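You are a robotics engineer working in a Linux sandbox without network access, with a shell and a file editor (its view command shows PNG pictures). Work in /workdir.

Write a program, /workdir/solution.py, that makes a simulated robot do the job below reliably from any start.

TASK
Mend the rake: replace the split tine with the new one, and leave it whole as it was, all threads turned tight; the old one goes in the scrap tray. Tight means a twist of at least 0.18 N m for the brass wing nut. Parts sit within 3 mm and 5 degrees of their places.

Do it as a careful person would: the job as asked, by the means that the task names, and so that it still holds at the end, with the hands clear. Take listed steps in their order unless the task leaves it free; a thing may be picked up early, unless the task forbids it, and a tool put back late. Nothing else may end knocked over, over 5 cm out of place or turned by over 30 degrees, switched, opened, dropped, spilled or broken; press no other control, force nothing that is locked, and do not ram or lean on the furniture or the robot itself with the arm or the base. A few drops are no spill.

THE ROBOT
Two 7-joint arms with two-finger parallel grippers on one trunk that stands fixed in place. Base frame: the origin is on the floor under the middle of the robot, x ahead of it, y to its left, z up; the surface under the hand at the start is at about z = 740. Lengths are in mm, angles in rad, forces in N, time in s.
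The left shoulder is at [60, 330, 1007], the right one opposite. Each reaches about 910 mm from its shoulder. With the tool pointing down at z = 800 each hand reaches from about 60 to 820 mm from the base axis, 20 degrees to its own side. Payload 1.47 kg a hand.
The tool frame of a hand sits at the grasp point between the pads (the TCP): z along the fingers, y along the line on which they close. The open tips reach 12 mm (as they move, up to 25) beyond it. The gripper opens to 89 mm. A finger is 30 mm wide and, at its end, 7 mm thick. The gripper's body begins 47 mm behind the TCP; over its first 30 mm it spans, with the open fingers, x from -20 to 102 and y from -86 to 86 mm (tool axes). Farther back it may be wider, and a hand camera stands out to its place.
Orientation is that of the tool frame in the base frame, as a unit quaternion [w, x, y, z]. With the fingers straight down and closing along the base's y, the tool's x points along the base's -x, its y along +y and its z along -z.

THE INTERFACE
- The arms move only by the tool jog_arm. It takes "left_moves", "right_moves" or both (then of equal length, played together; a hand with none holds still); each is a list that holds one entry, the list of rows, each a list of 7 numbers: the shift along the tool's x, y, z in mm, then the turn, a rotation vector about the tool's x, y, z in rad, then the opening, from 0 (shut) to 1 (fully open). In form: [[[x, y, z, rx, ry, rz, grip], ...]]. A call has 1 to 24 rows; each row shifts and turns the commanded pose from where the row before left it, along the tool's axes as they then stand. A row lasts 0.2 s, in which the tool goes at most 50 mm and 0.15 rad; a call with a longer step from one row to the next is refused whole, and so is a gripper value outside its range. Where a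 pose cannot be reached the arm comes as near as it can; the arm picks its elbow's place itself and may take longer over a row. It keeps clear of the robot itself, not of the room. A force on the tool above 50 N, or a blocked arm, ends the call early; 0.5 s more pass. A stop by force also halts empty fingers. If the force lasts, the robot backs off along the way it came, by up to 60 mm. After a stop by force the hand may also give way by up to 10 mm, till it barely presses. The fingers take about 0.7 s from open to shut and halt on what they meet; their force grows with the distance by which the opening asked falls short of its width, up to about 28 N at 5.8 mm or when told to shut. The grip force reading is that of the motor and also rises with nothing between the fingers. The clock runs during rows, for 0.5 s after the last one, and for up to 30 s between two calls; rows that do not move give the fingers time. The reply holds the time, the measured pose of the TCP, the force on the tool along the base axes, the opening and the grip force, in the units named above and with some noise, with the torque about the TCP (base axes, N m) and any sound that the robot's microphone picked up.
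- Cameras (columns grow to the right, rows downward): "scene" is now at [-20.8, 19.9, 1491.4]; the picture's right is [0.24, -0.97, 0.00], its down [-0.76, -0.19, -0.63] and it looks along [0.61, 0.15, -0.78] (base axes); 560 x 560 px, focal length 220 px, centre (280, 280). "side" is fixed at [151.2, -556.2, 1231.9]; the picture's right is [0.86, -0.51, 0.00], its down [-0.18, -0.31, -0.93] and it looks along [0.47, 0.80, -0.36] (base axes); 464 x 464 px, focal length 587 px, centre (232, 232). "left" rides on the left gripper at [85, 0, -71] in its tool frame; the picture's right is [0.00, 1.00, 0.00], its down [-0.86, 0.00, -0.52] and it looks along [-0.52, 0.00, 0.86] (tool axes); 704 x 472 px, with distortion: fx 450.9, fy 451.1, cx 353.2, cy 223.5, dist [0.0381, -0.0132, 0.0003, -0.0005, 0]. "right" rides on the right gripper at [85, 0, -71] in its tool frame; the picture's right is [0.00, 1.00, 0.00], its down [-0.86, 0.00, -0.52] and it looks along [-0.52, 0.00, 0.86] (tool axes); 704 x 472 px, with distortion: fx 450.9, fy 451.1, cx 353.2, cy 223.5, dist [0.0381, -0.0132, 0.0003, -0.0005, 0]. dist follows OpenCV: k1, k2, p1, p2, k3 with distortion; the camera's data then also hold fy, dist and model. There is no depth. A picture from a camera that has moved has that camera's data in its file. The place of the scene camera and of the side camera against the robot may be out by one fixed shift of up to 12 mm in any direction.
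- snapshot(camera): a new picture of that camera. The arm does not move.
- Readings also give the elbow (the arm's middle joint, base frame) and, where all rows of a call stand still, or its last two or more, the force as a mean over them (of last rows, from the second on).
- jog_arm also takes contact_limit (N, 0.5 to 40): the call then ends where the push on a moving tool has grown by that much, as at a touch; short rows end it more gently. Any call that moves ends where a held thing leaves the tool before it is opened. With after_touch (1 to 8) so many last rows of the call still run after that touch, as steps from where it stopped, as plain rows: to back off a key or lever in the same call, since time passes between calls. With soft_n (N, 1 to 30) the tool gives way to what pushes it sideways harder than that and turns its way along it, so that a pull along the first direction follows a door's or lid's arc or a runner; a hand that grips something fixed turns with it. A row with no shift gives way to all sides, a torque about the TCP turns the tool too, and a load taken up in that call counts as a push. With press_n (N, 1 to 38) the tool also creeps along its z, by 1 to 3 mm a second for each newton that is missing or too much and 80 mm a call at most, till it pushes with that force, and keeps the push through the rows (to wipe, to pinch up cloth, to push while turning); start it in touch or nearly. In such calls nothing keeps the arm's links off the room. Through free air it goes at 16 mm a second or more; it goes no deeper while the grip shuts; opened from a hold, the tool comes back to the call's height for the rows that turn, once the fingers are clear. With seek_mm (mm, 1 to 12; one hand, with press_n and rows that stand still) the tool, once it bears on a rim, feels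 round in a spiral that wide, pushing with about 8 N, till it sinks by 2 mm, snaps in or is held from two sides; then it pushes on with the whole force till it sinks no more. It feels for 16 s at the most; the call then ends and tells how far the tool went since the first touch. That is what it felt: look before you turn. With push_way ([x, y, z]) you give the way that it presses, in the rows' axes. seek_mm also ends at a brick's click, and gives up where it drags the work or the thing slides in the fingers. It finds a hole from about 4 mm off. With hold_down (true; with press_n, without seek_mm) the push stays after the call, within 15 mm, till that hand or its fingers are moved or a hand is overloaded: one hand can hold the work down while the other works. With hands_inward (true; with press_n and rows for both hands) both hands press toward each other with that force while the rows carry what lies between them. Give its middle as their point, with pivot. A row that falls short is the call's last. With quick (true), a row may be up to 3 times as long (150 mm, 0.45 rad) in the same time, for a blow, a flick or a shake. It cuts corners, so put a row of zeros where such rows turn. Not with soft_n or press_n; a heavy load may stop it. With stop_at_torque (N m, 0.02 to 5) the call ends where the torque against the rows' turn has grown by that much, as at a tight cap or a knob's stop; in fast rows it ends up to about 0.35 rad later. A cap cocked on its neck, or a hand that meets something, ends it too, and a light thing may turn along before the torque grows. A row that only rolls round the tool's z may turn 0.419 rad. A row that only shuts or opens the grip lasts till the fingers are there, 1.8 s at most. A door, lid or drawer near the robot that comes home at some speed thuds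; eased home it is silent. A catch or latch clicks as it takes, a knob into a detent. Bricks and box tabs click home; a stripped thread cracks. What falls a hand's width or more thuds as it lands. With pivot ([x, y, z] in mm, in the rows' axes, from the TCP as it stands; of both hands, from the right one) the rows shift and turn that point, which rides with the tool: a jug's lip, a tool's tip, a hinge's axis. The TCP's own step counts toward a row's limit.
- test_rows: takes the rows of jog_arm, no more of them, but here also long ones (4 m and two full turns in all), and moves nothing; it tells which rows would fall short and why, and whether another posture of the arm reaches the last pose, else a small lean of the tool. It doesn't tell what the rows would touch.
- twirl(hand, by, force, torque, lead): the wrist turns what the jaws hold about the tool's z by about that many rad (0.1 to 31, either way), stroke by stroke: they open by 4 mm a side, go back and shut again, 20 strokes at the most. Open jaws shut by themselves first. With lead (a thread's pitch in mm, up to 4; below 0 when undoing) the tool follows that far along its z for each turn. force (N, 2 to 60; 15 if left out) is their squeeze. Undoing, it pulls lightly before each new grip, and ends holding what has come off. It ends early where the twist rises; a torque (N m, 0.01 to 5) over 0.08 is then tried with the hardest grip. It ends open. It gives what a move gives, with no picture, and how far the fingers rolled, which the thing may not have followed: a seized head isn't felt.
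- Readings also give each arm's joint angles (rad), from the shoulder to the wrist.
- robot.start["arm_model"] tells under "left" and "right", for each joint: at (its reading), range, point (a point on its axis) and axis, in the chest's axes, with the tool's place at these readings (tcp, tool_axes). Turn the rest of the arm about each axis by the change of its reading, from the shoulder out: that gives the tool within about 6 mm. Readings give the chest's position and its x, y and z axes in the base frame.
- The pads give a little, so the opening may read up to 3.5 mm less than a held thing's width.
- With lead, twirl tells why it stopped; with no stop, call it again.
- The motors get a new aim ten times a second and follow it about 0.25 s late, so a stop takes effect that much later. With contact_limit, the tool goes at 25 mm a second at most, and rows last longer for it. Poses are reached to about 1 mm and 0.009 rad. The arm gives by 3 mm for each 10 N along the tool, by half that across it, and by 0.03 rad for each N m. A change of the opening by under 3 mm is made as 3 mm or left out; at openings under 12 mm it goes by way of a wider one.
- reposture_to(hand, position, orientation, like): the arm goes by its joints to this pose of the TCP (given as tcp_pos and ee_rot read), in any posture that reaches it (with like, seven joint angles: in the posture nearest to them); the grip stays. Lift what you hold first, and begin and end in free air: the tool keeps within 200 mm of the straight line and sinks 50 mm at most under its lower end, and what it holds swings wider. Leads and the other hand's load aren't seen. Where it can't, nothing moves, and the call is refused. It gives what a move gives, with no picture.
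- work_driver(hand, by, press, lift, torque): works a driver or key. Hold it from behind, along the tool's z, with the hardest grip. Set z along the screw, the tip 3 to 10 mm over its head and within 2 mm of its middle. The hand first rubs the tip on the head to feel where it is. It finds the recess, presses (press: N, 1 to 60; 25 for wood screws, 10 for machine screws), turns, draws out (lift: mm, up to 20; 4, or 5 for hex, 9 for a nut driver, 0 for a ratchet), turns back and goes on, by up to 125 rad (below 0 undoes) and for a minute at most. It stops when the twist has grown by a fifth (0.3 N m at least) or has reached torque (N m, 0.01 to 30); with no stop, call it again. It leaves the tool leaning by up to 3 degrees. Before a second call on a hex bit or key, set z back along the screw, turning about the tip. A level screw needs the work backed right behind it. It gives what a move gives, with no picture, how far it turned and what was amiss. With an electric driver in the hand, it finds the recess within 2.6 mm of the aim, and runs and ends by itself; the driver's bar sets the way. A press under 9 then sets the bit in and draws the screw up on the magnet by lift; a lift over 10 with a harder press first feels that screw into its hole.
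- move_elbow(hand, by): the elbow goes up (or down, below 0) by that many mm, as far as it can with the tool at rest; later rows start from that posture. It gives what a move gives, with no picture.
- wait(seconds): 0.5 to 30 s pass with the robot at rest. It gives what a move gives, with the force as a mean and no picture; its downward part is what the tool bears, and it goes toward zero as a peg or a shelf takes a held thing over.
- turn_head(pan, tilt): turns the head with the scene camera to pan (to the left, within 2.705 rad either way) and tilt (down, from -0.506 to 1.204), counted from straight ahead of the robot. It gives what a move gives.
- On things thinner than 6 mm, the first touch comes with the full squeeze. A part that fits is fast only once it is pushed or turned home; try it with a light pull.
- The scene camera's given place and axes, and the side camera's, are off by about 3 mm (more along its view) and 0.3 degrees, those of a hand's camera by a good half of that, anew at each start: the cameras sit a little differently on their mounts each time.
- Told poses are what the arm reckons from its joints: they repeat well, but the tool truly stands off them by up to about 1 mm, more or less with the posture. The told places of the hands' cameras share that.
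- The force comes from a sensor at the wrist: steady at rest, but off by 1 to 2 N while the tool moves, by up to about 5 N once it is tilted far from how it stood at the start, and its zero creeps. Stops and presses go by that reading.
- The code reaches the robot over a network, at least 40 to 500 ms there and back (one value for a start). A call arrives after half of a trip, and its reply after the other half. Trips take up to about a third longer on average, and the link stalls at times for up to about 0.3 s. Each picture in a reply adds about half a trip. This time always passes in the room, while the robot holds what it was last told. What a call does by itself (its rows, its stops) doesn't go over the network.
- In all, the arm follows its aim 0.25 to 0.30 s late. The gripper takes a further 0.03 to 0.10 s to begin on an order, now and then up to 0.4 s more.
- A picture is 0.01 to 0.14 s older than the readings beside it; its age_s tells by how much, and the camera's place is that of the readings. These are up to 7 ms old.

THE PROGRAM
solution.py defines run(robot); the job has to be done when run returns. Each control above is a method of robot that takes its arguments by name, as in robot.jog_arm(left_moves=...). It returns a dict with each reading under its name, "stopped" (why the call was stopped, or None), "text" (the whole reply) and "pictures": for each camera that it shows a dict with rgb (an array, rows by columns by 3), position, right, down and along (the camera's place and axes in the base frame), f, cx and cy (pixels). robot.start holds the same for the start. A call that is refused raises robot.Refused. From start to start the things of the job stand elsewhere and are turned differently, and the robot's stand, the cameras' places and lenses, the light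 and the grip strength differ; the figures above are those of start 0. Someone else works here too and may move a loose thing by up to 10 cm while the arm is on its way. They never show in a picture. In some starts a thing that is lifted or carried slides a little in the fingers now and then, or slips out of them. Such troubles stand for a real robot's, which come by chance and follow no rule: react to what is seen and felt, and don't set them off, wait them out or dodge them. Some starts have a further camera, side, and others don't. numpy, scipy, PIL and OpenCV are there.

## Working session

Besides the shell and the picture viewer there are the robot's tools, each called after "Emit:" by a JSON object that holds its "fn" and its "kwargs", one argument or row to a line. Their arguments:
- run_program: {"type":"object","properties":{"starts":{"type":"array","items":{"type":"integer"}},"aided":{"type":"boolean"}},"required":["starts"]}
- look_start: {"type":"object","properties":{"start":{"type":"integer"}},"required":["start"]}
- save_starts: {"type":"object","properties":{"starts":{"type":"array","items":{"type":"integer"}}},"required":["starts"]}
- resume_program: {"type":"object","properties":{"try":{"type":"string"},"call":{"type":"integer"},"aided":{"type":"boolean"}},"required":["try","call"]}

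Start 0 reads:
time: 0.0
left_tcp_pos: [414.9, 205.3, 1076.4]
left_ee_rot: [0.0, 0.0, 1.0, 0.0]
left_contact_force: [-0.1, -0.2, 0.1]
left_torque: [0.02, -0.02, 0.0]
left_grip_width: 88.8
left_grip_force: 0.0
left_joint angles: [1.15, -0.456, -0.639, 2.066, -0.267, 1.456, -2.548]
left_elbow: [51.0, 425.9, 1289.1]
right_tcp_pos: [384.8, -73.7, 1073.0]
right_ee_rot: [0.0, 0.0, 1.0, 0.0]
right_contact_force: [0.0, -0.1, 0.0]
right_torque: [0.02, 0.0, 0.0]
right_grip_width: 88.8
right_grip_force: 0.2
right_joint angles: [0.698, -0.22, -0.026, 1.97, -0.005, 1.393, -2.468]
right_elbow: [51.1, -338.9, 1304.0]
chest position: [-0.0, -0.2, 1007.0]
chest axes: [[1.0, -0.0002, 0.0], [0.0002, 1.0, 0.0], [0.0, 0.0, 1.0]]
head pan, tilt: [0.241, 0.89]
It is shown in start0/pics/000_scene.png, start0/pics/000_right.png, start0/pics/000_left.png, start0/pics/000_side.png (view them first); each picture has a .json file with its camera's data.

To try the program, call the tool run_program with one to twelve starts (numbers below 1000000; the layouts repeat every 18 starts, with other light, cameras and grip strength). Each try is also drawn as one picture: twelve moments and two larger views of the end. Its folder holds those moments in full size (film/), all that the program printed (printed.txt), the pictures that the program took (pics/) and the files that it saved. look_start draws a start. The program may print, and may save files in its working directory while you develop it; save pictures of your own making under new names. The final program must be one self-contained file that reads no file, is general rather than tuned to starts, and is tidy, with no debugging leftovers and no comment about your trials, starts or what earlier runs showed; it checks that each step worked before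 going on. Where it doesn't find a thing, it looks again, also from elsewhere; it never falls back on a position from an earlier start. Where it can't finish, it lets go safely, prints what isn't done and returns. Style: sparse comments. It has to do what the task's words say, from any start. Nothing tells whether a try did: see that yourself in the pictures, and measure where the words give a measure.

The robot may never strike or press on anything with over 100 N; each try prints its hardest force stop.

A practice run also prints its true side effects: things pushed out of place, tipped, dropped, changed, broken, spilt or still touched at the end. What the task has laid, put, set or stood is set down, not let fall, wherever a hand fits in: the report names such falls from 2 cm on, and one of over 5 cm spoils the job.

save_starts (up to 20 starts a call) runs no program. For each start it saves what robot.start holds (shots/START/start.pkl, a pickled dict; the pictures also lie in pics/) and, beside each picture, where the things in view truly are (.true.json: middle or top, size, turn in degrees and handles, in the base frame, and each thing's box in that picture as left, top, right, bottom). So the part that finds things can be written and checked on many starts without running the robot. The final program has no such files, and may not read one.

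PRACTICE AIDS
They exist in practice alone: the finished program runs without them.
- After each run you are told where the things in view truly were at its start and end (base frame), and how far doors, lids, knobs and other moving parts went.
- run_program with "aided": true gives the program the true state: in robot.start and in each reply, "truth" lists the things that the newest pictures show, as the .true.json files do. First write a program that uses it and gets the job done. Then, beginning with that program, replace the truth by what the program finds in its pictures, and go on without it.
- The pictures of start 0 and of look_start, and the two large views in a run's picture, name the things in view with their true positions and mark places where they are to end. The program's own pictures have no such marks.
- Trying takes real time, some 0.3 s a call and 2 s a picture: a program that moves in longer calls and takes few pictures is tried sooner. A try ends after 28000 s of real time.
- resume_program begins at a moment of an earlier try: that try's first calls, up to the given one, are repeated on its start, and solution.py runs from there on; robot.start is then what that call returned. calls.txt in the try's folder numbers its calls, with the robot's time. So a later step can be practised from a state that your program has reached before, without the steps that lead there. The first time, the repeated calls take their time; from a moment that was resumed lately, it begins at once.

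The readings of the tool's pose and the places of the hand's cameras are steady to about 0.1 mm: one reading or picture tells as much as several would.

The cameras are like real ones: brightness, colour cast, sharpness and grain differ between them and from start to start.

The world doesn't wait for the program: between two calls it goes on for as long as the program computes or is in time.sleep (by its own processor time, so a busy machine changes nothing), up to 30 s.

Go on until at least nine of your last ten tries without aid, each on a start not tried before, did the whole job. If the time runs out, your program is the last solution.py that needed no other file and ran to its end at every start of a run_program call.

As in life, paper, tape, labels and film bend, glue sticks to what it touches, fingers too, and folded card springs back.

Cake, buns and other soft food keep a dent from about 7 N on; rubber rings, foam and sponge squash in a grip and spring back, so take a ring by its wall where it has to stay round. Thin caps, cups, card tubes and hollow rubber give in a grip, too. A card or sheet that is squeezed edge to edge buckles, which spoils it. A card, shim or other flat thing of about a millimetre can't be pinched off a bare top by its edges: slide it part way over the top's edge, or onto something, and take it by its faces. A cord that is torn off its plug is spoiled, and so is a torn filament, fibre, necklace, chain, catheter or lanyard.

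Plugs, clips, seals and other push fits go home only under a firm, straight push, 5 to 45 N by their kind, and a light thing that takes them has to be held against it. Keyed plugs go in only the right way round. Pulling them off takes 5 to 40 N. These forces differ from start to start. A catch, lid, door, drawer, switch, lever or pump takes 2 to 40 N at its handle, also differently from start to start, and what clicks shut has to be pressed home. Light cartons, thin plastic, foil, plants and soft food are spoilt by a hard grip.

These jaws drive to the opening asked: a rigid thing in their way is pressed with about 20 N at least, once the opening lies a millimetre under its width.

```bash
cd /workdir; ls -laR . | head -50; cat start0/pics/*.json; nproc; free -g; python3 -c "import cv2, numpy, scipy; print(cv2.__version__, numpy.__version__, scipy.__version__)"
```

```text
.:
total 16
drwxr-xr-x  4 agent agent 4096 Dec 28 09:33 .
drwxr-xr-x 22 root  root  4096 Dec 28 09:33 ..
drwxr-xr-x  2 agent agent 4096 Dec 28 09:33 pics
drwxr-xr-x  3 agent agent 4096 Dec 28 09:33 start0

./pics:
total 8
drwxr-xr-x 2 agent agent 4096 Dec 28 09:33 .
drwxr-xr-x 4 agent agent 4096 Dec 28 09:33 ..

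./start0:
total 12
drwxr-xr-x 3 agent agent 4096 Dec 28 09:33 .
drwxr-xr-x 4 agent agent 4096 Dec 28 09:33 ..
drwxr-xr-x 2 agent agent 4096 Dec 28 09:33 pics

./start0/pics:
total 1692
drwxr-xr-x 2 agent agent   4096 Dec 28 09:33 .
drwxr-xr-x 3 agent agent   4096 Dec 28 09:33 ..
-rw-r--r-- 1 agent agent    272 Jan  1  1970 000_left.json
-rw-r--r-- 1 agent agent 421591 Jan  1  1970 000_left.png
-rw-r--r-- 1 agent agent    273 Jan  1  1970 000_right.json
-rw-r--r-- 1 agent agent 452174 Jan  1  1970 000_right.png
-rw-r--r-- 1 agent agent    193 Jan  1  1970 000_scene.json
-rw-r--r-- 1 agent agent 505723 Jan  1  1970 000_scene.png
-rw-r--r-- 1 agent agent    196 Jan  1  1970 000_side.json
-rw-r--r-- 1 agent agent 321077 Jan  1  1970 000_side.png
{"position": [330.2, 204.8, 1146.6], "right": [-0.0013, 1.0, 0.0006], "down": [0.8563, 0.0008, 0.5165], "along": [0.5165, 0.0012, -0.8563], "f": 450.9, "cx": 353.2, "cy": 223.5, "fy": 451.1, "dist": [0.0381, -0.0132, 0.0003, -0.0005, 0], "model": "radial", "age_s": 0.108}{"position": [299.5, -74.1, 1144.6], "right": [-0.0015, 1.0, -0.001], "down": [0.8564, 0.0017, 0.5164], "along": [0.5164, -0.0001, -0.8564], "f": 450.9, "cx": 353.2, "cy": 223.5, "fy": 451.1, "dist": [0.0381, -0.0132, 0.0003, -0.0005, 0], "model": "radial", "age_s": 0.094}{"position": [-20.8, 19.9, 1491.4], "right": [0.2389, -0.971, 0.0], "down": [-0.7551, -0.1858, -0.6287], "along": [0.6105, 0.1502, -0.7777], "f": 219.8, "cx": 280.0, "cy": 280.0, "age_s": 0.11}{"position": [151.2, -556.2, 1231.9], "right": [0.8614, -0.508, 0.0], "down": [-0.1832, -0.3107, -0.9327], "along": [0.4738, 0.8034, -0.3607], "f": 586.8, "cx": 232.0, "cy": 232.0, "age_s": 0.127}2
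               total        used        free      shared  buff/cache   available
Mem:               3           0           3           0           0           3
Swap:              0           0           0
4.12.0 2.3.5 1.16.1
```

View /workdir/start0/pics/000_scene.png

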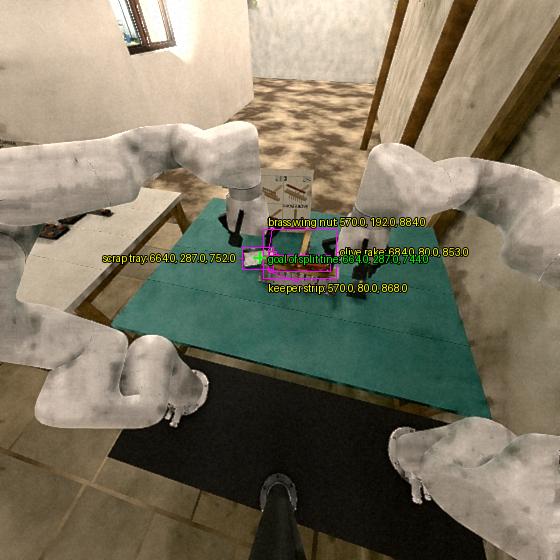

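View /workdir/start0/pics/000_right.png

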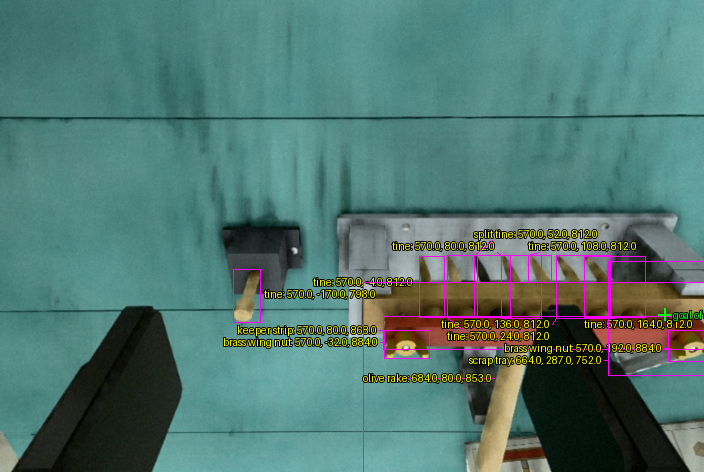

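View /workdir/start0/pics/000_left.png

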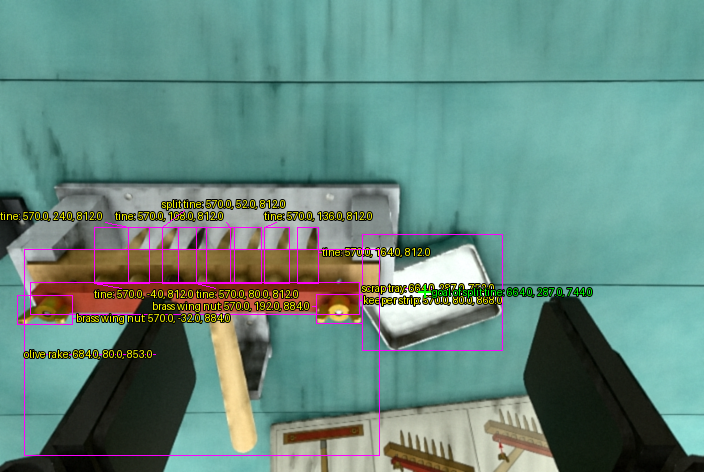

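View /workdir/start0/pics/000_side.png

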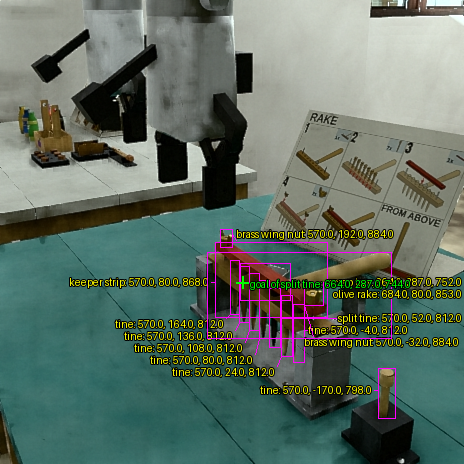

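Emit:
{"fn": "save_starts", "kwargs": {
  "starts": [0,1,2,3,4,5,6,7,8,9,10,11,12,13,14,15,16,17]
}}

```text
shots/0: start.pkl, pics/000_scene.true.json, pics/000_right.true.json, pics/000_left.true.json, pics/000_side.true.json
shots/1: start.pkl, pics/000_scene.true.json, pics/000_right.true.json, pics/000_left.true.json, pics/000_side.true.json
shots/2: start.pkl, pics/000_scene.true.json, pics/000_right.true.json, pics/000_left.true.json, pics/000_side.true.json
shots/3: start.pkl, pics/000_scene.true.json, pics/000_right.true.json, pics/000_left.true.json, pics/000_side.true.json
shots/4: start.pkl, pics/000_scene.true.json, pics/000_right.true.json, pics/000_left.true.json, pics/000_side.true.json
shots/5: start.pkl, pics/000_scene.true.json, pics/000_right.true.json, pics/000_left.true.json, pics/000_side.true.json
shots/6: start.pkl, pics/000_scene.true.json, pics/000_right.true.json, pics/000_left.true.json, pics/000_side.true.json
shots/7: start.pkl, pics/000_scene.true.json, pics/000_right.true.json, pics/000_left.true.json, pics/000_side.true.json
shots/8: start.pkl, pics/000_scene.true.json, pics/000_right.true.json, pics/000_left.true.json, pics/000_side.true.json
shots/9: start.pkl, pics/000_scene.true.json, pics/000_right.true.json, pics/000_left.true.json, pics/000_side.true.json
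shots/10: start.pkl, pics/000_scene.true.json, pics/000_right.true.json, pics/000_left.true.json, pics/000_side.true.json
shots/11: start.pkl, pics/000_scene.true.json, pics/000_right.true.json, pics/000_left.true.json, pics/000_side.true.json
shots/12: start.pkl, pics/000_scene.true.json, pics/000_right.true.json, pics/000_left.true.json, pics/000_side.true.json
shots/13: start.pkl, pics/000_scene.true.json, pics/000_right.true.json, pics/000_left.true.json, pics/000_side.true.json
shots/14: start.pkl, pics/000_scene.true.json, pics/000_right.true.json, pics/000_left.true.json, pics/000_side.true.json
shots/15: start.pkl, pics/000_scene.true.json, pics/000_right.true.json, pics/000_left.true.json, pics/000_side.true.json
shots/16: start.pkl, pics/000_scene.true.json, pics/000_right.true.json, pics/000_left.true.json, pics/000_side.true.json
shots/17: start.pkl, pics/000_scene.true.json, pics/000_right.true.json, pics/000_left.true.json, pics/000_side.true.json
```

```bash
cd /workdir; ls shots/0 shots/0/pics; cat shots/0/pics/000_left.true.json; echo; python3 -c "
import pickle
d=pickle.load(open('shots/0/start.pkl','rb'))
for k,v in d.items():
    if k=='pictures':
        for c,p in v.items(): print(c,{a:(b if a!='rgb' else b.shape) for a,b in p.items()})
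    else: print(k,':',v)
"
```

```text
shots/0:
pics
start.pkl

shots/0/pics:
000_left.json
000_left.png
000_left.true.json
000_right.json
000_right.png
000_right.true.json
000_scene.json
000_scene.png
000_scene.true.json
000_side.json
000_side.png
000_side.true.json
{"time_s": 0.0, "things": [{"name": "tine", "centre": [570.0, 164.0, 812.0], "size": [16.0, 16.0, 100.0], "yaw": -90.0, "tilt": 0, "foot_top_z": [762.0, 862.0], "box": [297, 227, 318, 283]}, {"name": "tine", "centre": [570.0, 136.0, 812.0], "size": [16.0, 16.0, 100.0], "yaw": -90.0, "tilt": 0, "foot_top_z": [762.0, 862.0], "box": [264, 227, 289, 283]}, {"name": "tine", "centre": [570.0, 108.0, 812.0], "size": [16.0, 16.0, 100.0], "yaw": -90.0, "tilt": 0, "foot_top_z": [762.0, 862.0], "box": [230, 227, 261, 283]}, {"name": "tine", "centre": [570.0, 80.0, 812.0], "size": [16.0, 16.0, 100.0], "yaw": -90.0, "tilt": 0, "foot_top_z": [762.0, 862.0], "box": [196, 227, 234, 283]}, {"name": "tine", "centre": [570.0, -170.0, 798.0], "size": [16.0, 16.0, 100.0], "yaw": -90.0, "tilt": 0, "foot_top_z": [748.0, 848.0]}, {"name": "tine", "centre": [570.0, 24.0, 812.0], "size": [16.0, 16.0, 100.0], "yaw": -90.0, "tilt": 0, "foot_top_z": [762.0, 862.0], "box": [128, 227, 178, 282]}, {"name": "tine", "centre": [570.0, -4.0, 812.0], "size": [16.0, 16.0, 100.0], "yaw": -90.0, "tilt": 0, "foot_top_z": [762.0, 862.0], "box": [94, 227, 149, 283]}, {"name": "keeper strip", "centre": [570.0, 80.0, 868.0], "size": [256.0, 22.0, 12.0], "yaw": -90.0, "tilt": 0, "foot_top_z": [862.0, 874.0], "box": [30, 282, 359, 314]}, {"name": "brass wing nut", "centre": [570.0, 192.0, 884.0], "size": [35.0, 17.0, 21.0], "yaw": -90.0, "tilt": 0, "foot_top_z": [874.0, 895.0], "box": [316, 294, 362, 323]}, {"name": "brass wing nut", "centre": [570.0, -32.0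, 884.0], "size": [35.0, 17.0, 21.0], "yaw": -90.0, "tilt": 0, "foot_top_z": [874.0, 895.0], "box": [17, 295, 72, 324]}, {"name": "split tine", "centre": [570.0, 52.0, 812.0], "size": [16.0, 16.0, 100.0], "yaw": -90.0, "tilt": 0, "foot_top_z": [762.0, 862.0], "box": [162, 227, 206, 283]}, {"name": "rake scrap", "top": [664.0, 287.0, 744.0], "size": [134.0, 104.0], "yaw": -64.0}, {"name": "olive rake", "centre": [684.0, 80.0, 853.0], "size": [290.0, 264.0, 63.0], "yaw": -90.0, "tilt": 0, "foot_top_z": [822.0, 885.0], "box": [24, 249, 379, 455]}, {"name": "scrap tray", "centre": [664.0, 287.0, 752.0], "size": [140.0, 110.0, 25.0], "yaw": -64.0, "tilt": 0, "foot_top_z": [740.0, 765.0], "box": [362, 234, 502, 350]}]}
stopped : None
text : time: 0.0
left_tcp_pos: [414.9, 205.3, 1076.4]
left_ee_rot: [0.0, 0.0, 1.0, 0.0]
left_contact_force: [-0.1, -0.2, 0.1]
left_torque: [0.02, -0.02, 0.0]
left_grip_width: 88.8
left_grip_force: 0.0
left_joint angles: [1.15, -0.456, -0.639, 2.066, -0.267, 1.456, -2.548]
left_elbow: [51.0, 425.9, 1289.1]
right_tcp_pos: [384.8, -73.7, 1073.0]
right_ee_rot: [0.0, 0.0, 1.0, 0.0]
right_contact_force: [0.0, -0.1, 0.0]
right_torque: [0.02, 0.0, 0.0]
right_grip_width: 88.8
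right_grip_force: 0.2
right_joint angles: [0.698, -0.22, -0.026, 1.97, -0.005, 1.393, -2.468]
right_elbow: [51.1, -338.9, 1304.0]
chest position: [-0.0, -0.2, 1007.0]
chest axes: [[1.0, -0.0002, 0.0], [0.0002, 1.0, 0.0], [0.0, 0.0, 1.0]]
head pan, tilt: [0.241, 0.89]
time : 0.0
left_tcp_pos : [414.9, 205.3, 1076.4]
left_ee_rot : [0.0, 0.0, 1.0, 0.0]
left_contact_force : [-0.1, -0.2, 0.1]
left_torque : [0.02, -0.02, 0.0]
left_grip_width : 88.8
left_grip_force : 0.0
left_joint angles : [1.15, -0.456, -0.639, 2.066, -0.267, 1.456, -2.548]
left_elbow : [51.0, 425.9, 1289.1]
right_tcp_pos : [384.8, -73.7, 1073.0]
right_ee_rot : [0.0, 0.0, 1.0, 0.0]
right_contact_force : [0.0, -0.1, 0.0]
right_torque : [0.02, 0.0, 0.0]
right_grip_width : 88.8
right_grip_force : 0.2
right_joint angles : [0.698, -0.22, -0.026, 1.97, -0.005, 1.393, -2.468]
right_elbow : [51.1, -338.9, 1304.0]
chest position : [-0.0, -0.2, 1007.0]
chest axes : [[1.0, -0.0002, 0.0], [0.0002, 1.0, 0.0], [0.0, 0.0, 1.0]]
head pan, tilt : [0.241, 0.89]
scene {'position': array([ -20.8,   19.9, 1491.4]), 'right': array([ 0.2389, -0.971 ,  0.    ]), 'down': array([-0.7551, -0.1858, -0.6287]), 'along': array([ 0.6105,  0.1502, -0.7777]), 'f': 219.8, 'cx': 280.0, 'cy': 280.0, 'age_s': 0.11, 'rgb': (560, 560, 3)}
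right {'position': array([ 299.5,  -74.1, 1144.6]), 'right': array([-0.0015,  1.    , -0.001 ]), 'down': array([0.8564, 0.0017, 0.5164]), 'along': array([ 5.164e-01, -1.000e-04, -8.564e-01]), 'f': 450.9, 'cx': 353.2, 'cy': 223.5, 'fy': 451.1, 'dist': array([ 0.0381, -0.0132,  0.0003, -0.0005,  0.    ]), 'model': 'radial', 'age_s': 0.094, 'rgb': (472, 704, 3)}
left {'position': array([ 330.2,  204.8, 1146.6]), 'right': array([-1.3e-03,  1.0e+00,  6.0e-04]), 'down': array([8.563e-01, 8.000e-04, 5.165e-01]), 'along': array([ 0.5165,  0.0012, -0.8563]), 'f': 450.9, 'cx': 353.2, 'cy': 223.5, 'fy': 451.1, 'dist': array([ 0.0381, -0.0132,  0.0003, -0.0005,  0.    ]), 'model': 'radial', 'age_s': 0.108, 'rgb': (472, 704, 3)}
side {'position': array([ 151.2, -556.2, 1231.9]), 'right': array([ 0.8614, -0.508 ,  0.    ]), 'down': array([-0.1832, -0.3107, -0.9327]), 'along': array([ 0.4738,  0.8034, -0.3607]), 'f': 586.8, 'cx': 232.0, 'cy': 232.0, 'age_s': 0.127, 'rgb': (464, 464, 3)}
arm_model : {'left': {'at': [1.15, -0.45553, -0.63844, 2.06595, -0.26738, 1.4556, -2.54801], 'range': [[-3.05433, 3.05433], [-2.02458, 2.05949], [-3.05433, 3.05433], [-0.05236, 3.15905], [-3.05433, 3.05433], [-1.65806, 3.10669], [-3.05433, 3.05433]], 'point': [[60.0, 330.0, 0.0], [60.0, 330.0, 0.0], [7.4, 447.6, 263.1], [51.4, 425.9, 281.7], [351.9, 247.6, 316.2], [351.9, 247.6, 316.2], [414.9, 205.1, 219.2]], 'axis': [[0.0, 0.0, -1.0], [0.9128, 0.4085, 0.0], [0.1797, -0.4015, -0.8981], [0.5144, 0.8165, -0.2621], [-0.8232, 0.5558, 0.1159], [0.5596, 0.8287, 0.0003], [0.0005, -0.0007, 1.0]], 'slides': [False, False, False, False, False, False, False], 'tcp': [414.8, 205.2, 69.4], 'tool_axes': [[-1.0, 0.0004, 0.0005], [0.0004, 1.0, 0.0007], [-0.0005, 0.0007, -1.0]]}, 'right': {'at': [0.69743, -0.22078, -0.02566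, 1.9696, -0.00576, 1.3933, -2.46755], 'range': [[-3.05433, 3.05433], [-2.02458, 2.05949], [-3.05433, 3.05433], [-0.05236, 3.15905], [-3.05433, 3.05433], [-1.65806, 3.10669], [-3.05433, 3.05433]], 'point': [[60.0, -330.0, 0.0], [60.0, -330.0, 0.0], [10.8, -371.2, 285.9], [50.9, -339.3, 297.4], [325.4, -120.9, 312.9], [325.4, -120.9, 312.9], [384.8, -73.5, 215.9]], 'axis': [[0.0, 0.0, 1.0], [-0.6423, 0.7665, 0.0], [-0.1678, -0.1406, 0.9757], [-0.6229, 0.7823, 0.0056], [0.7693, 0.6138, -0.1773], [-0.6237, 0.7817, -0.0001], [-0.0005, -0.0005, -1.0]], 'slides': [False, False, False, False, False, False, False], 'tcp': [384.7, -73.6, 66.1], 'tool_axes': [[-1.0, 0.0005, 0.0005], [0.0005, 1.0, -0.0005], [-0.0005, -0.0005, -1.0]]}}
```

```bash
cd /workdir; cat > summ.py <<'E'
import json,pickle,glob,sys
for s in map(int,sys.argv[1:]):
    d=pickle.load(open(f'shots/{s}/start.pkl','rb'))
    th={}
    for f in glob.glob(f'shots/{s}/pics/*.true.json'):
        for t in json.load(open(f))['things']:
            th[(t['name'],tuple(t.get('centre',t.get('top'))))]=t
    print('==',s,d['left_tcp_pos'],d['right_tcp_pos'],d['head pan, tilt'],list(d['pictures']),d['chest position'])
    tines=[]
    for (n,c),t in sorted(th.items()):
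        if n=='tine': tines.append(c); ts=t['size']; continue
        print('  ',n,c,t['size'],t['yaw'],t.get('foot_top_z'))
    print('   tines',ts,tines)
E
python3 summ.py $(seq 0 17)
```

```text
== 0 [414.9, 205.3, 1076.4] [384.8, -73.7, 1073.0] [0.241, 0.89] ['scene', 'right', 'left', 'side'] [-0.0, -0.2, 1007.0]
   brass wing nut (570.0, -32.0, 884.0) [35.0, 17.0, 21.0] -90.0 [874.0, 895.0]
   brass wing nut (570.0, 192.0, 884.0) [35.0, 17.0, 21.0] -90.0 [874.0, 895.0]
   keeper strip (570.0, 80.0, 868.0) [256.0, 22.0, 12.0] -90.0 [862.0, 874.0]
   olive rake (684.0, 80.0, 853.0) [290.0, 264.0, 63.0] -90.0 [822.0, 885.0]
   rake scrap (664.0, 287.0, 744.0) [134.0, 104.0] -64.0 None
   scrap tray (664.0, 287.0, 752.0) [140.0, 110.0, 25.0] -64.0 [740.0, 765.0]
   split tine (570.0, 52.0, 812.0) [16.0, 16.0, 100.0] -90.0 [762.0, 862.0]
   tines [16.0, 16.0, 100.0] [(570.0, -170.0, 798.0), (570.0, -4.0, 812.0), (570.0, 24.0, 812.0), (570.0, 80.0, 812.0), (570.0, 108.0, 812.0), (570.0, 136.0, 812.0), (570.0, 164.0, 812.0)]
== 1 [468.4, 391.6, 1087.9] [383.2, -80.0, 1082.9] [0.136, 0.833] ['scene', 'right', 'left', 'side'] [-0.0, -0.0, 1006.9]
   brass wing nut (570.0, 18.0, 884.0) [35.0, 17.0, 21.0] -90.0 [874.0, 895.0]
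   brass wing nut (570.0, 242.0, 884.0) [35.0, 17.0, 21.0] -90.0 [874.0, 895.0]
   keeper strip (570.0, 130.0, 868.0) [256.0, 22.0, 12.0] -90.0 [862.0, 874.0]
   olive rake (684.0, 130.0, 853.0) [290.0, 264.0, 63.0] -90.0 [822.0, 885.0]
   rake scrap (713.0, 287.0, 744.0) [134.0, 104.0] -78.0 None
   scrap tray (713.0, 287.0, 752.0) [140.0, 110.0, 25.0] -78.0 [740.0, 765.0]
   split tine (570.0, 102.0, 812.0) [16.0, 16.0, 100.0] -90.0 [762.0, 862.0]
   tines [16.0, 16.0, 100.0] [(570.0, -120.0, 798.0), (570.0, 46.0, 812.0), (570.0, 74.0, 812.0), (570.0, 130.0, 812.0), (570.0, 158.0, 812.0), (570.0, 186.0, 812.0), (570.0, 214.0, 812.0)]
== 2 [363.8, 145.2, 1141.4] [342.4, -189.8, 1173.5] [-0.058, 0.744] ['scene', 'right', 'left', 'side'] [0.1, -0.1, 1006.9]
   brass wing nut (670.0, -182.0, 884.0) [35.0, 17.0, 21.0] -90.0 [874.0, 895.0]
   brass wing nut (670.0, 42.0, 884.0) [35.0, 17.0, 21.0] -90.0 [874.0, 895.0]
   keeper strip (670.0, -70.0, 868.0) [256.0, 22.0, 12.0] -90.0 [862.0, 874.0]
   rake scrap (771.0, 180.0, 744.0) [134.0, 104.0] -107.0 None
   split tine (670.0, -98.0, 812.0) [16.0, 16.0, 100.0] -90.0 [762.0, 862.0]
   tines [16.0, 16.0, 100.0] [(670.0, -320.0, 798.0), (670.0, -154.0, 812.0), (670.0, -126.0, 812.0), (670.0, -70.0, 812.0), (670.0, -42.0, 812.0), (670.0, -14.0, 812.0), (670.0, 14.0, 812.0)]
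== 3 [357.7, 158.5, 1154.4] [352.6, -170.9, 1111.4] [0.192, 0.604] ['scene', 'right', 'left', 'side'] [-0.0, -0.0, 1007.1]
   brass wing nut (570.0, -132.0, 884.0) [35.0, 17.0, 21.0] -90.0 [874.0, 895.0]
   brass wing nut (570.0, 92.0, 884.0) [35.0, 17.0, 21.0] -90.0 [874.0, 895.0]
   keeper strip (570.0, -20.0, 868.0) [256.0, 22.0, 12.0] -90.0 [862.0, 874.0]
   olive rake (684.0, -20.0, 853.0) [290.0, 264.0, 63.0] -90.0 [822.0, 885.0]
   rake scrap (609.0, 276.0, 744.0) [134.0, 104.0] -71.0 None
   split tine (570.0, -48.0, 812.0) [16.0, 16.0, 100.0] -90.0 [762.0, 862.0]
   tines [16.0, 16.0, 100.0] [(570.0, -270.0, 798.0), (570.0, -104.0, 812.0), (570.0, -76.0, 812.0), (570.0, -20.0, 812.0), (570.0, 8.0, 812.0), (570.0, 36.0, 812.0), (570.0, 64.0, 812.0)]
== 4 [332.1, 208.3, 1147.6] [386.4, -66.1, 1111.5] [0.227, 0.857] ['scene', 'right', 'left', 'side'] [0.1, 0.1, 1006.9]
   brass wing nut (570.0, -32.0, 884.0) [35.0, 17.0, 21.0] -90.0 [874.0, 895.0]
   brass wing nut (570.0, 192.0, 884.0) [35.0, 17.0, 21.0] -90.0 [874.0, 895.0]
   keeper strip (570.0, 80.0, 868.0) [256.0, 22.0, 12.0] -90.0 [862.0, 874.0]
   olive rake (684.0, 80.0, 853.0) [290.0, 264.0, 63.0] -90.0 [822.0, 885.0]
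   rake scrap (561.0, 414.0, 744.0) [134.0, 104.0] -78.0 None
   split tine (570.0, 52.0, 812.0) [16.0, 16.0, 100.0] -90.0 [762.0, 862.0]
   tines [16.0, 16.0, 100.0] [(570.0, -170.0, 798.0), (570.0, -4.0, 812.0), (570.0, 24.0, 812.0), (570.0, 80.0, 812.0), (570.0, 108.0, 812.0), (570.0, 136.0, 812.0), (570.0, 164.0, 812.0)]
== 5 [341.7, 190.8, 1142.6] [378.3, -102.2, 1134.0] [0.099, 0.586] ['scene', 'right', 'left', 'side'] [-0.1, 0.1, 1007.1]
   brass wing nut (670.0, -82.0, 884.0) [35.0, 17.0, 21.0] -90.0 [874.0, 895.0]
   brass wing nut (670.0, 142.0, 884.0) [35.0, 17.0, 21.0] -90.0 [874.0, 895.0]
   keeper strip (670.0, 30.0, 868.0) [256.0, 22.0, 12.0] -90.0 [862.0, 874.0]
   rake scrap (726.0, 307.0, 744.0) [134.0, 104.0] -100.0 None
   split tine (670.0, 2.0, 812.0) [16.0, 16.0, 100.0] -90.0 [762.0, 862.0]
   tines [16.0, 16.0, 100.0] [(670.0, -220.0, 798.0), (670.0, -54.0, 812.0), (670.0, -26.0, 812.0), (670.0, 30.0, 812.0), (670.0, 58.0, 812.0), (670.0, 86.0, 812.0), (670.0, 114.0, 812.0)]
== 6 [333.9, 204.4, 1163.2] [366.1, -138.4, 1143.5] [0.086, 0.827] ['scene', 'right', 'left', 'side'] [-0.1, -0.0, 1006.9]
   brass wing nut (620.0, -82.0, 884.0) [35.0, 17.0, 21.0] -90.0 [874.0, 895.0]
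   brass wing nut (620.0, 142.0, 884.0) [35.0, 17.0, 21.0] -90.0 [874.0, 895.0]
   keeper strip (620.0, 30.0, 868.0) [256.0, 22.0, 12.0] -90.0 [862.0, 874.0]
   rake scrap (717.0, 344.0, 744.0) [134.0, 104.0] -74.0 None
   split tine (620.0, 2.0, 812.0) [16.0, 16.0, 100.0] -90.0 [762.0, 862.0]
   tines [16.0, 16.0, 100.0] [(620.0, -220.0, 798.0), (620.0, -54.0, 812.0), (620.0, -26.0, 812.0), (620.0, 30.0, 812.0), (620.0, 58.0, 812.0), (620.0, 86.0, 812.0), (620.0, 114.0, 812.0)]
== 7 [362.0, 151.0, 1126.7] [360.7, -152.1, 1084.6] [0.089, 0.771] ['scene', 'right', 'left', 'side'] [0.1, -0.0, 1007.1]
   brass wing nut (670.0, -132.0, 884.0) [35.0, 17.0, 21.0] -90.0 [874.0, 895.0]
   brass wing nut (670.0, 92.0, 884.0) [35.0, 17.0, 21.0] -90.0 [874.0, 895.0]
   keeper strip (670.0, -20.0, 868.0) [256.0, 22.0, 12.0] -90.0 [862.0, 874.0]
   rake scrap (702.0, 307.0, 744.0) [134.0, 104.0] -117.0 None
   split tine (670.0, -48.0, 812.0) [16.0, 16.0, 100.0] -90.0 [762.0, 862.0]
   tines [16.0, 16.0, 100.0] [(670.0, -270.0, 798.0), (670.0, -104.0, 812.0), (670.0, -76.0, 812.0), (670.0, -20.0, 812.0), (670.0, 8.0, 812.0), (670.0, 36.0, 812.0), (670.0, 64.0, 812.0)]
== 8 [408.4, 217.5, 1099.8] [351.1, -172.3, 1162.2] [0.009, 0.848] ['scene', 'right', 'left', 'side'] [0.0, -0.2, 1006.9]
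   brass wing nut (620.0, -132.0, 884.0) [35.0, 17.0, 21.0] -90.0 [874.0, 895.0]
   brass wing nut (620.0, 92.0, 884.0) [35.0, 17.0, 21.0] -90.0 [874.0, 895.0]
   keeper strip (620.0, -20.0, 868.0) [256.0, 22.0, 12.0] -90.0 [862.0, 874.0]
   olive rake (734.0, -20.0, 853.0) [290.0, 264.0, 63.0] -90.0 [822.0, 885.0]
   rake scrap (502.0, 273.0, 744.0) [134.0, 104.0] -60.0 None
   scrap tray (502.0, 273.0, 752.0) [140.0, 110.0, 25.0] -60.0 [740.0, 765.0]
   split tine (620.0, -48.0, 812.0) [16.0, 16.0, 100.0] -90.0 [762.0, 862.0]
   tines [16.0, 16.0, 100.0] [(620.0, -270.0, 798.0), (620.0, -104.0, 812.0), (620.0, -76.0, 812.0), (620.0, -20.0, 812.0), (620.0, 8.0, 812.0), (620.0, 36.0, 812.0), (620.0, 64.0, 812.0)]
== 9 [418.0, 198.6, 1079.2] [416.2, -201.4, 1074.1] [0.054, 0.855] ['scene', 'right', 'left', 'side'] [-0.0, 0.0, 1007.0]
   brass wing nut (570.0, -132.0, 884.0) [35.0, 17.0, 21.0] -90.0 [874.0, 895.0]
   brass wing nut (570.0, 92.0, 884.0) [35.0, 17.0, 21.0] -90.0 [874.0, 895.0]
   keeper strip (570.0, -20.0, 868.0) [256.0, 22.0, 12.0] -90.0 [862.0, 874.0]
   olive rake (684.0, -20.0, 853.0) [290.0, 264.0, 63.0] -90.0 [822.0, 885.0]
   rake scrap (560.0, 291.0, 744.0) [134.0, 104.0] -60.0 None
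   scrap tray (560.0, 291.0, 752.0) [140.0, 110.0, 25.0] -60.0 [740.0, 765.0]
   split tine (570.0, -48.0, 812.0) [16.0, 16.0, 100.0] -90.0 [762.0, 862.0]
   tines [16.0, 16.0, 100.0] [(570.0, -270.0, 798.0), (570.0, -104.0, 812.0), (570.0, -76.0, 812.0), (570.0, -20.0, 812.0), (570.0, 8.0, 812.0), (570.0, 36.0, 812.0), (570.0, 64.0, 812.0)]
== 10 [407.0, 221.3, 1101.4] [425.5, -180.8, 1076.9] [0.112, 0.616] ['scene', 'right', 'left', 'side'] [0.1, 0.1, 1007.0]
   brass wing nut (620.0, -132.0, 884.0) [35.0, 17.0, 21.0] -90.0 [874.0, 895.0]
   brass wing nut (620.0, 92.0, 884.0) [35.0, 17.0, 21.0] -90.0 [874.0, 895.0]
   keeper strip (620.0, -20.0, 868.0) [256.0, 22.0, 12.0] -90.0 [862.0, 874.0]
   olive rake (734.0, -20.0, 853.0) [290.0, 264.0, 63.0] -90.0 [822.0, 885.0]
   rake scrap (645.0, 274.0, 744.0) [134.0, 104.0] -98.0 None
   scrap tray (645.0, 274.0, 752.0) [140.0, 110.0, 25.0] -98.0 [740.0, 765.0]
   split tine (620.0, -48.0, 812.0) [16.0, 16.0, 100.0] -90.0 [762.0, 862.0]
   tines [16.0, 16.0, 100.0] [(620.0, -270.0, 798.0), (620.0, -104.0, 812.0), (620.0, -76.0, 812.0), (620.0, -20.0, 812.0), (620.0, 8.0, 812.0), (620.0, 36.0, 812.0), (620.0, 64.0, 812.0)]
== 11 [357.1, 161.2, 1134.6] [376.9, -106.5, 1140.6] [0.14, 0.846] ['scene', 'right', 'left', 'side'] [-0.0, 0.1, 1007.0]
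   brass wing nut (570.0, -82.0, 884.0) [35.0, 17.0, 21.0] -90.0 [874.0, 895.0]
   brass wing nut (570.0, 142.0, 884.0) [35.0, 17.0, 21.0] -90.0 [874.0, 895.0]
   keeper strip (570.0, 30.0, 868.0) [256.0, 22.0, 12.0] -90.0 [862.0, 874.0]
   olive rake (684.0, 30.0, 853.0) [290.0, 264.0, 63.0] -90.0 [822.0, 885.0]
   rake scrap (696.0, 357.0, 744.0) [134.0, 104.0] -129.0 None
   split tine (570.0, 2.0, 812.0) [16.0, 16.0, 100.0] -90.0 [762.0, 862.0]
   tines [16.0, 16.0, 100.0] [(570.0, -220.0, 798.0), (570.0, -54.0, 812.0), (570.0, -26.0, 812.0), (570.0, 30.0, 812.0), (570.0, 58.0, 812.0), (570.0, 86.0, 812.0), (570.0, 114.0, 812.0)]
== 12 [381.4, 88.9, 1074.5] [342.9, -188.4, 1151.6] [-0.068, 0.838] ['scene', 'right', 'left', 'side'] [-0.0, -0.1, 1006.8]
   brass wing nut (570.0, -232.0, 884.0) [35.0, 17.0, 21.0] -90.0 [874.0, 895.0]
   brass wing nut (570.0, -8.0, 884.0) [35.0, 17.0, 21.0] -90.0 [874.0, 895.0]
   keeper strip (570.0, -120.0, 868.0) [256.0, 22.0, 12.0] -90.0 [862.0, 874.0]
   olive rake (684.0, -120.0, 853.0) [290.0, 264.0, 63.0] -90.0 [822.0, 885.0]
   rake scrap (601.0, 206.0, 744.0) [134.0, 104.0] -66.0 None
   scrap tray (601.0, 206.0, 752.0) [140.0, 110.0, 25.0] -66.0 [740.0, 765.0]
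   split tine (570.0, -148.0, 812.0) [16.0, 16.0, 100.0] -90.0 [762.0, 862.0]
   tines [16.0, 16.0, 100.0] [(570.0, -370.0, 798.0), (570.0, -204.0, 812.0), (570.0, -176.0, 812.0), (570.0, -120.0, 812.0), (570.0, -92.0, 812.0), (570.0, -64.0, 812.0), (570.0, -36.0, 812.0)]
== 13 [358.1, 158.2, 1121.6] [366.9, -137.4, 1170.6] [0.082, 0.607] ['scene', 'right', 'left', 'side'] [-0.0, -0.1, 1007.1]
   brass wing nut (620.0, -132.0, 884.0) [35.0, 17.0, 21.0] -90.0 [874.0, 895.0]
   brass wing nut (620.0, 92.0, 884.0) [35.0, 17.0, 21.0] -90.0 [874.0, 895.0]
   keeper strip (620.0, -20.0, 868.0) [256.0, 22.0, 12.0] -90.0 [862.0, 874.0]
   rake scrap (606.0, 299.0, 744.0) [134.0, 104.0] -70.0 None
   split tine (620.0, -48.0, 812.0) [16.0, 16.0, 100.0] -90.0 [762.0, 862.0]
   tines [16.0, 16.0, 100.0] [(620.0, -270.0, 798.0), (620.0, -104.0, 812.0), (620.0, -76.0, 812.0), (620.0, -20.0, 812.0), (620.0, 8.0, 812.0), (620.0, 36.0, 812.0), (620.0, 64.0, 812.0)]
== 14 [374.3, 115.1, 1125.0] [356.6, -162.1, 1134.1] [-0.127, 0.805] ['scene', 'right', 'left', 'side'] [0.2, -0.0, 1007.0]
   brass wing nut (620.0, -182.0, 884.0) [35.0, 17.0, 21.0] -90.0 [874.0, 895.0]
   brass wing nut (620.0, 42.0, 884.0) [35.0, 17.0, 21.0] -90.0 [874.0, 895.0]
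   keeper strip (620.0, -70.0, 868.0) [256.0, 22.0, 12.0] -90.0 [862.0, 874.0]
   olive rake (734.0, -70.0, 853.0) [290.0, 264.0, 63.0] -90.0 [822.0, 885.0]
   rake scrap (712.0, 137.0, 744.0) [134.0, 104.0] -65.0 None
   split tine (620.0, -98.0, 812.0) [16.0, 16.0, 100.0] -90.0 [762.0, 862.0]
   tines [16.0, 16.0, 100.0] [(620.0, -320.0, 798.0), (620.0, -154.0, 812.0), (620.0, -126.0, 812.0), (620.0, -70.0, 812.0), (620.0, -42.0, 812.0), (620.0, -14.0, 812.0), (620.0, 14.0, 812.0)]
== 15 [415.5, 203.7, 1159.4] [361.5, -149.8, 1119.1] [0.103, 0.979] ['scene', 'right', 'left', 'side'] [0.1, 0.0, 1007.1]
   brass wing nut (570.0, -82.0, 884.0) [35.0, 17.0, 21.0] -90.0 [874.0, 895.0]
   brass wing nut (570.0, 142.0, 884.0) [35.0, 17.0, 21.0] -90.0 [874.0, 895.0]
   keeper strip (570.0, 30.0, 868.0) [256.0, 22.0, 12.0] -90.0 [862.0, 874.0]
   olive rake (684.0, 30.0, 853.0) [290.0, 264.0, 63.0] -90.0 [822.0, 885.0]
   rake scrap (477.0, 339.0, 744.0) [134.0, 104.0] -118.0 None
   scrap tray (477.0, 339.0, 752.0) [140.0, 110.0, 25.0] -118.0 [740.0, 765.0]
   split tine (570.0, 2.0, 812.0) [16.0, 16.0, 100.0] -90.0 [762.0, 862.0]
   tines [16.0, 16.0, 100.0] [(570.0, -220.0, 798.0), (570.0, -54.0, 812.0), (570.0, -26.0, 812.0), (570.0, 30.0, 812.0), (570.0, 58.0, 812.0), (570.0, 86.0, 812.0), (570.0, 114.0, 812.0)]
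== 16 [393.5, 242.6, 1068.3] [374.5, -114.0, 1151.4] [0.206, 0.613] ['scene', 'right', 'left', 'side'] [0.2, -0.1, 1006.9]
   brass wing nut (670.0, -82.0, 884.0) [35.0, 17.0, 21.0] -90.0 [874.0, 895.0]
   brass wing nut (670.0, 142.0, 884.0) [35.0, 17.0, 21.0] -90.0 [874.0, 895.0]
   keeper strip (670.0, 30.0, 868.0) [256.0, 22.0, 12.0] -90.0 [862.0, 874.0]
   rake scrap (596.0, 318.0, 744.0) [134.0, 104.0] -117.0 None
   scrap tray (596.0, 318.0, 752.0) [140.0, 110.0, 25.0] -117.0 [740.0, 765.0]
   split tine (670.0, 2.0, 812.0) [16.0, 16.0, 100.0] -90.0 [762.0, 862.0]
   tines [16.0, 16.0, 100.0] [(670.0, -220.0, 798.0), (670.0, -54.0, 812.0), (670.0, -26.0, 812.0), (670.0, 30.0, 812.0), (670.0, 58.0, 812.0), (670.0, 86.0, 812.0), (670.0, 114.0, 812.0)]
== 17 [371.8, 123.2, 1110.5] [390.8, -247.3, 1084.4] [-0.105, 0.824] ['scene', 'right', 'left', 'side'] [-0.1, -0.0, 1006.9]
   brass wing nut (570.0, -232.0, 884.0) [35.0, 17.0, 21.0] -90.0 [874.0, 895.0]
   brass wing nut (570.0, -8.0, 884.0) [35.0, 17.0, 21.0] -90.0 [874.0, 895.0]
   keeper strip (570.0, -120.0, 868.0) [256.0, 22.0, 12.0] -90.0 [862.0, 874.0]
   olive rake (684.0, -120.0, 853.0) [290.0, 264.0, 63.0] -90.0 [822.0, 885.0]
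   rake scrap (641.0, 172.0, 744.0) [134.0, 104.0] -62.0 None
   split tine (570.0, -148.0, 812.0) [16.0, 16.0, 100.0] -90.0 [762.0, 862.0]
   tines [16.0, 16.0, 100.0] [(570.0, -370.0, 798.0), (570.0, -204.0, 812.0), (570.0, -176.0, 812.0), (570.0, -120.0, 812.0), (570.0, -92.0, 812.0), (570.0, -64.0, 812.0), (570.0, -36.0, 812.0)]
```

```bash
cd /workdir; python3 -c "
import cv2,numpy as np
ims=[cv2.imread(f'shots/{s}/pics/000_side.png') for s in range(18)]
for k in range(2):
    rows=[np.hstack(ims[k*9+i*3:k*9+i*3+3]) for i in range(3)]
    cv2.imwrite(f'/tmp/side{k}.png',np.vstack(rows))
"
```

```text
(no output)
```

View /tmp/side0.png

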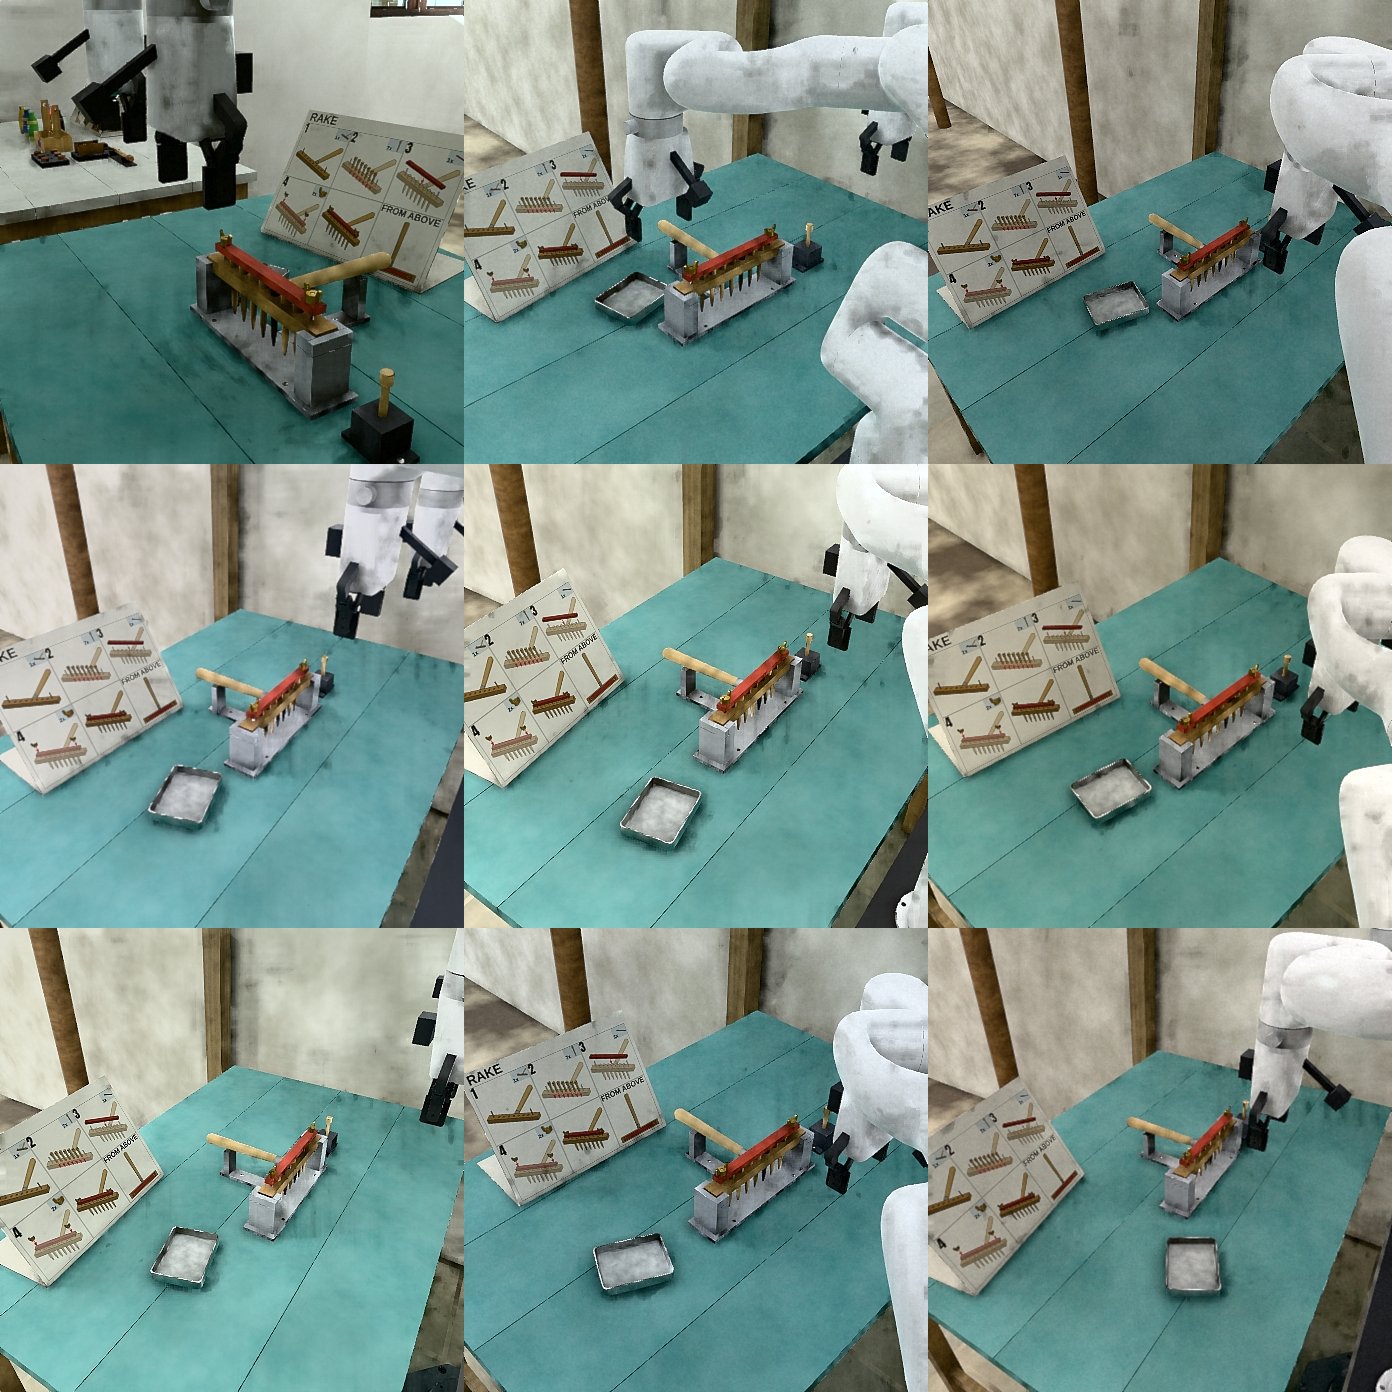

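```bash
cd /workdir; python3 -c "
import cv2,numpy as np
rows=[np.hstack([cv2.imread(f'shots/{s}/pics/000_{c}.png') for c in ('right','left')]) for s in (0,1,2)]
cv2.imwrite('/tmp/h.png',np.vstack(rows))
im=cv2.imread('shots/0/pics/000_side.png')
cv2.imwrite('/tmp/s.png',cv2.resize(im[90:464,150:464],None,fx=4,fy=4,interpolation=cv2.INTER_CUBIC))
"
```

```text
(no output)
```

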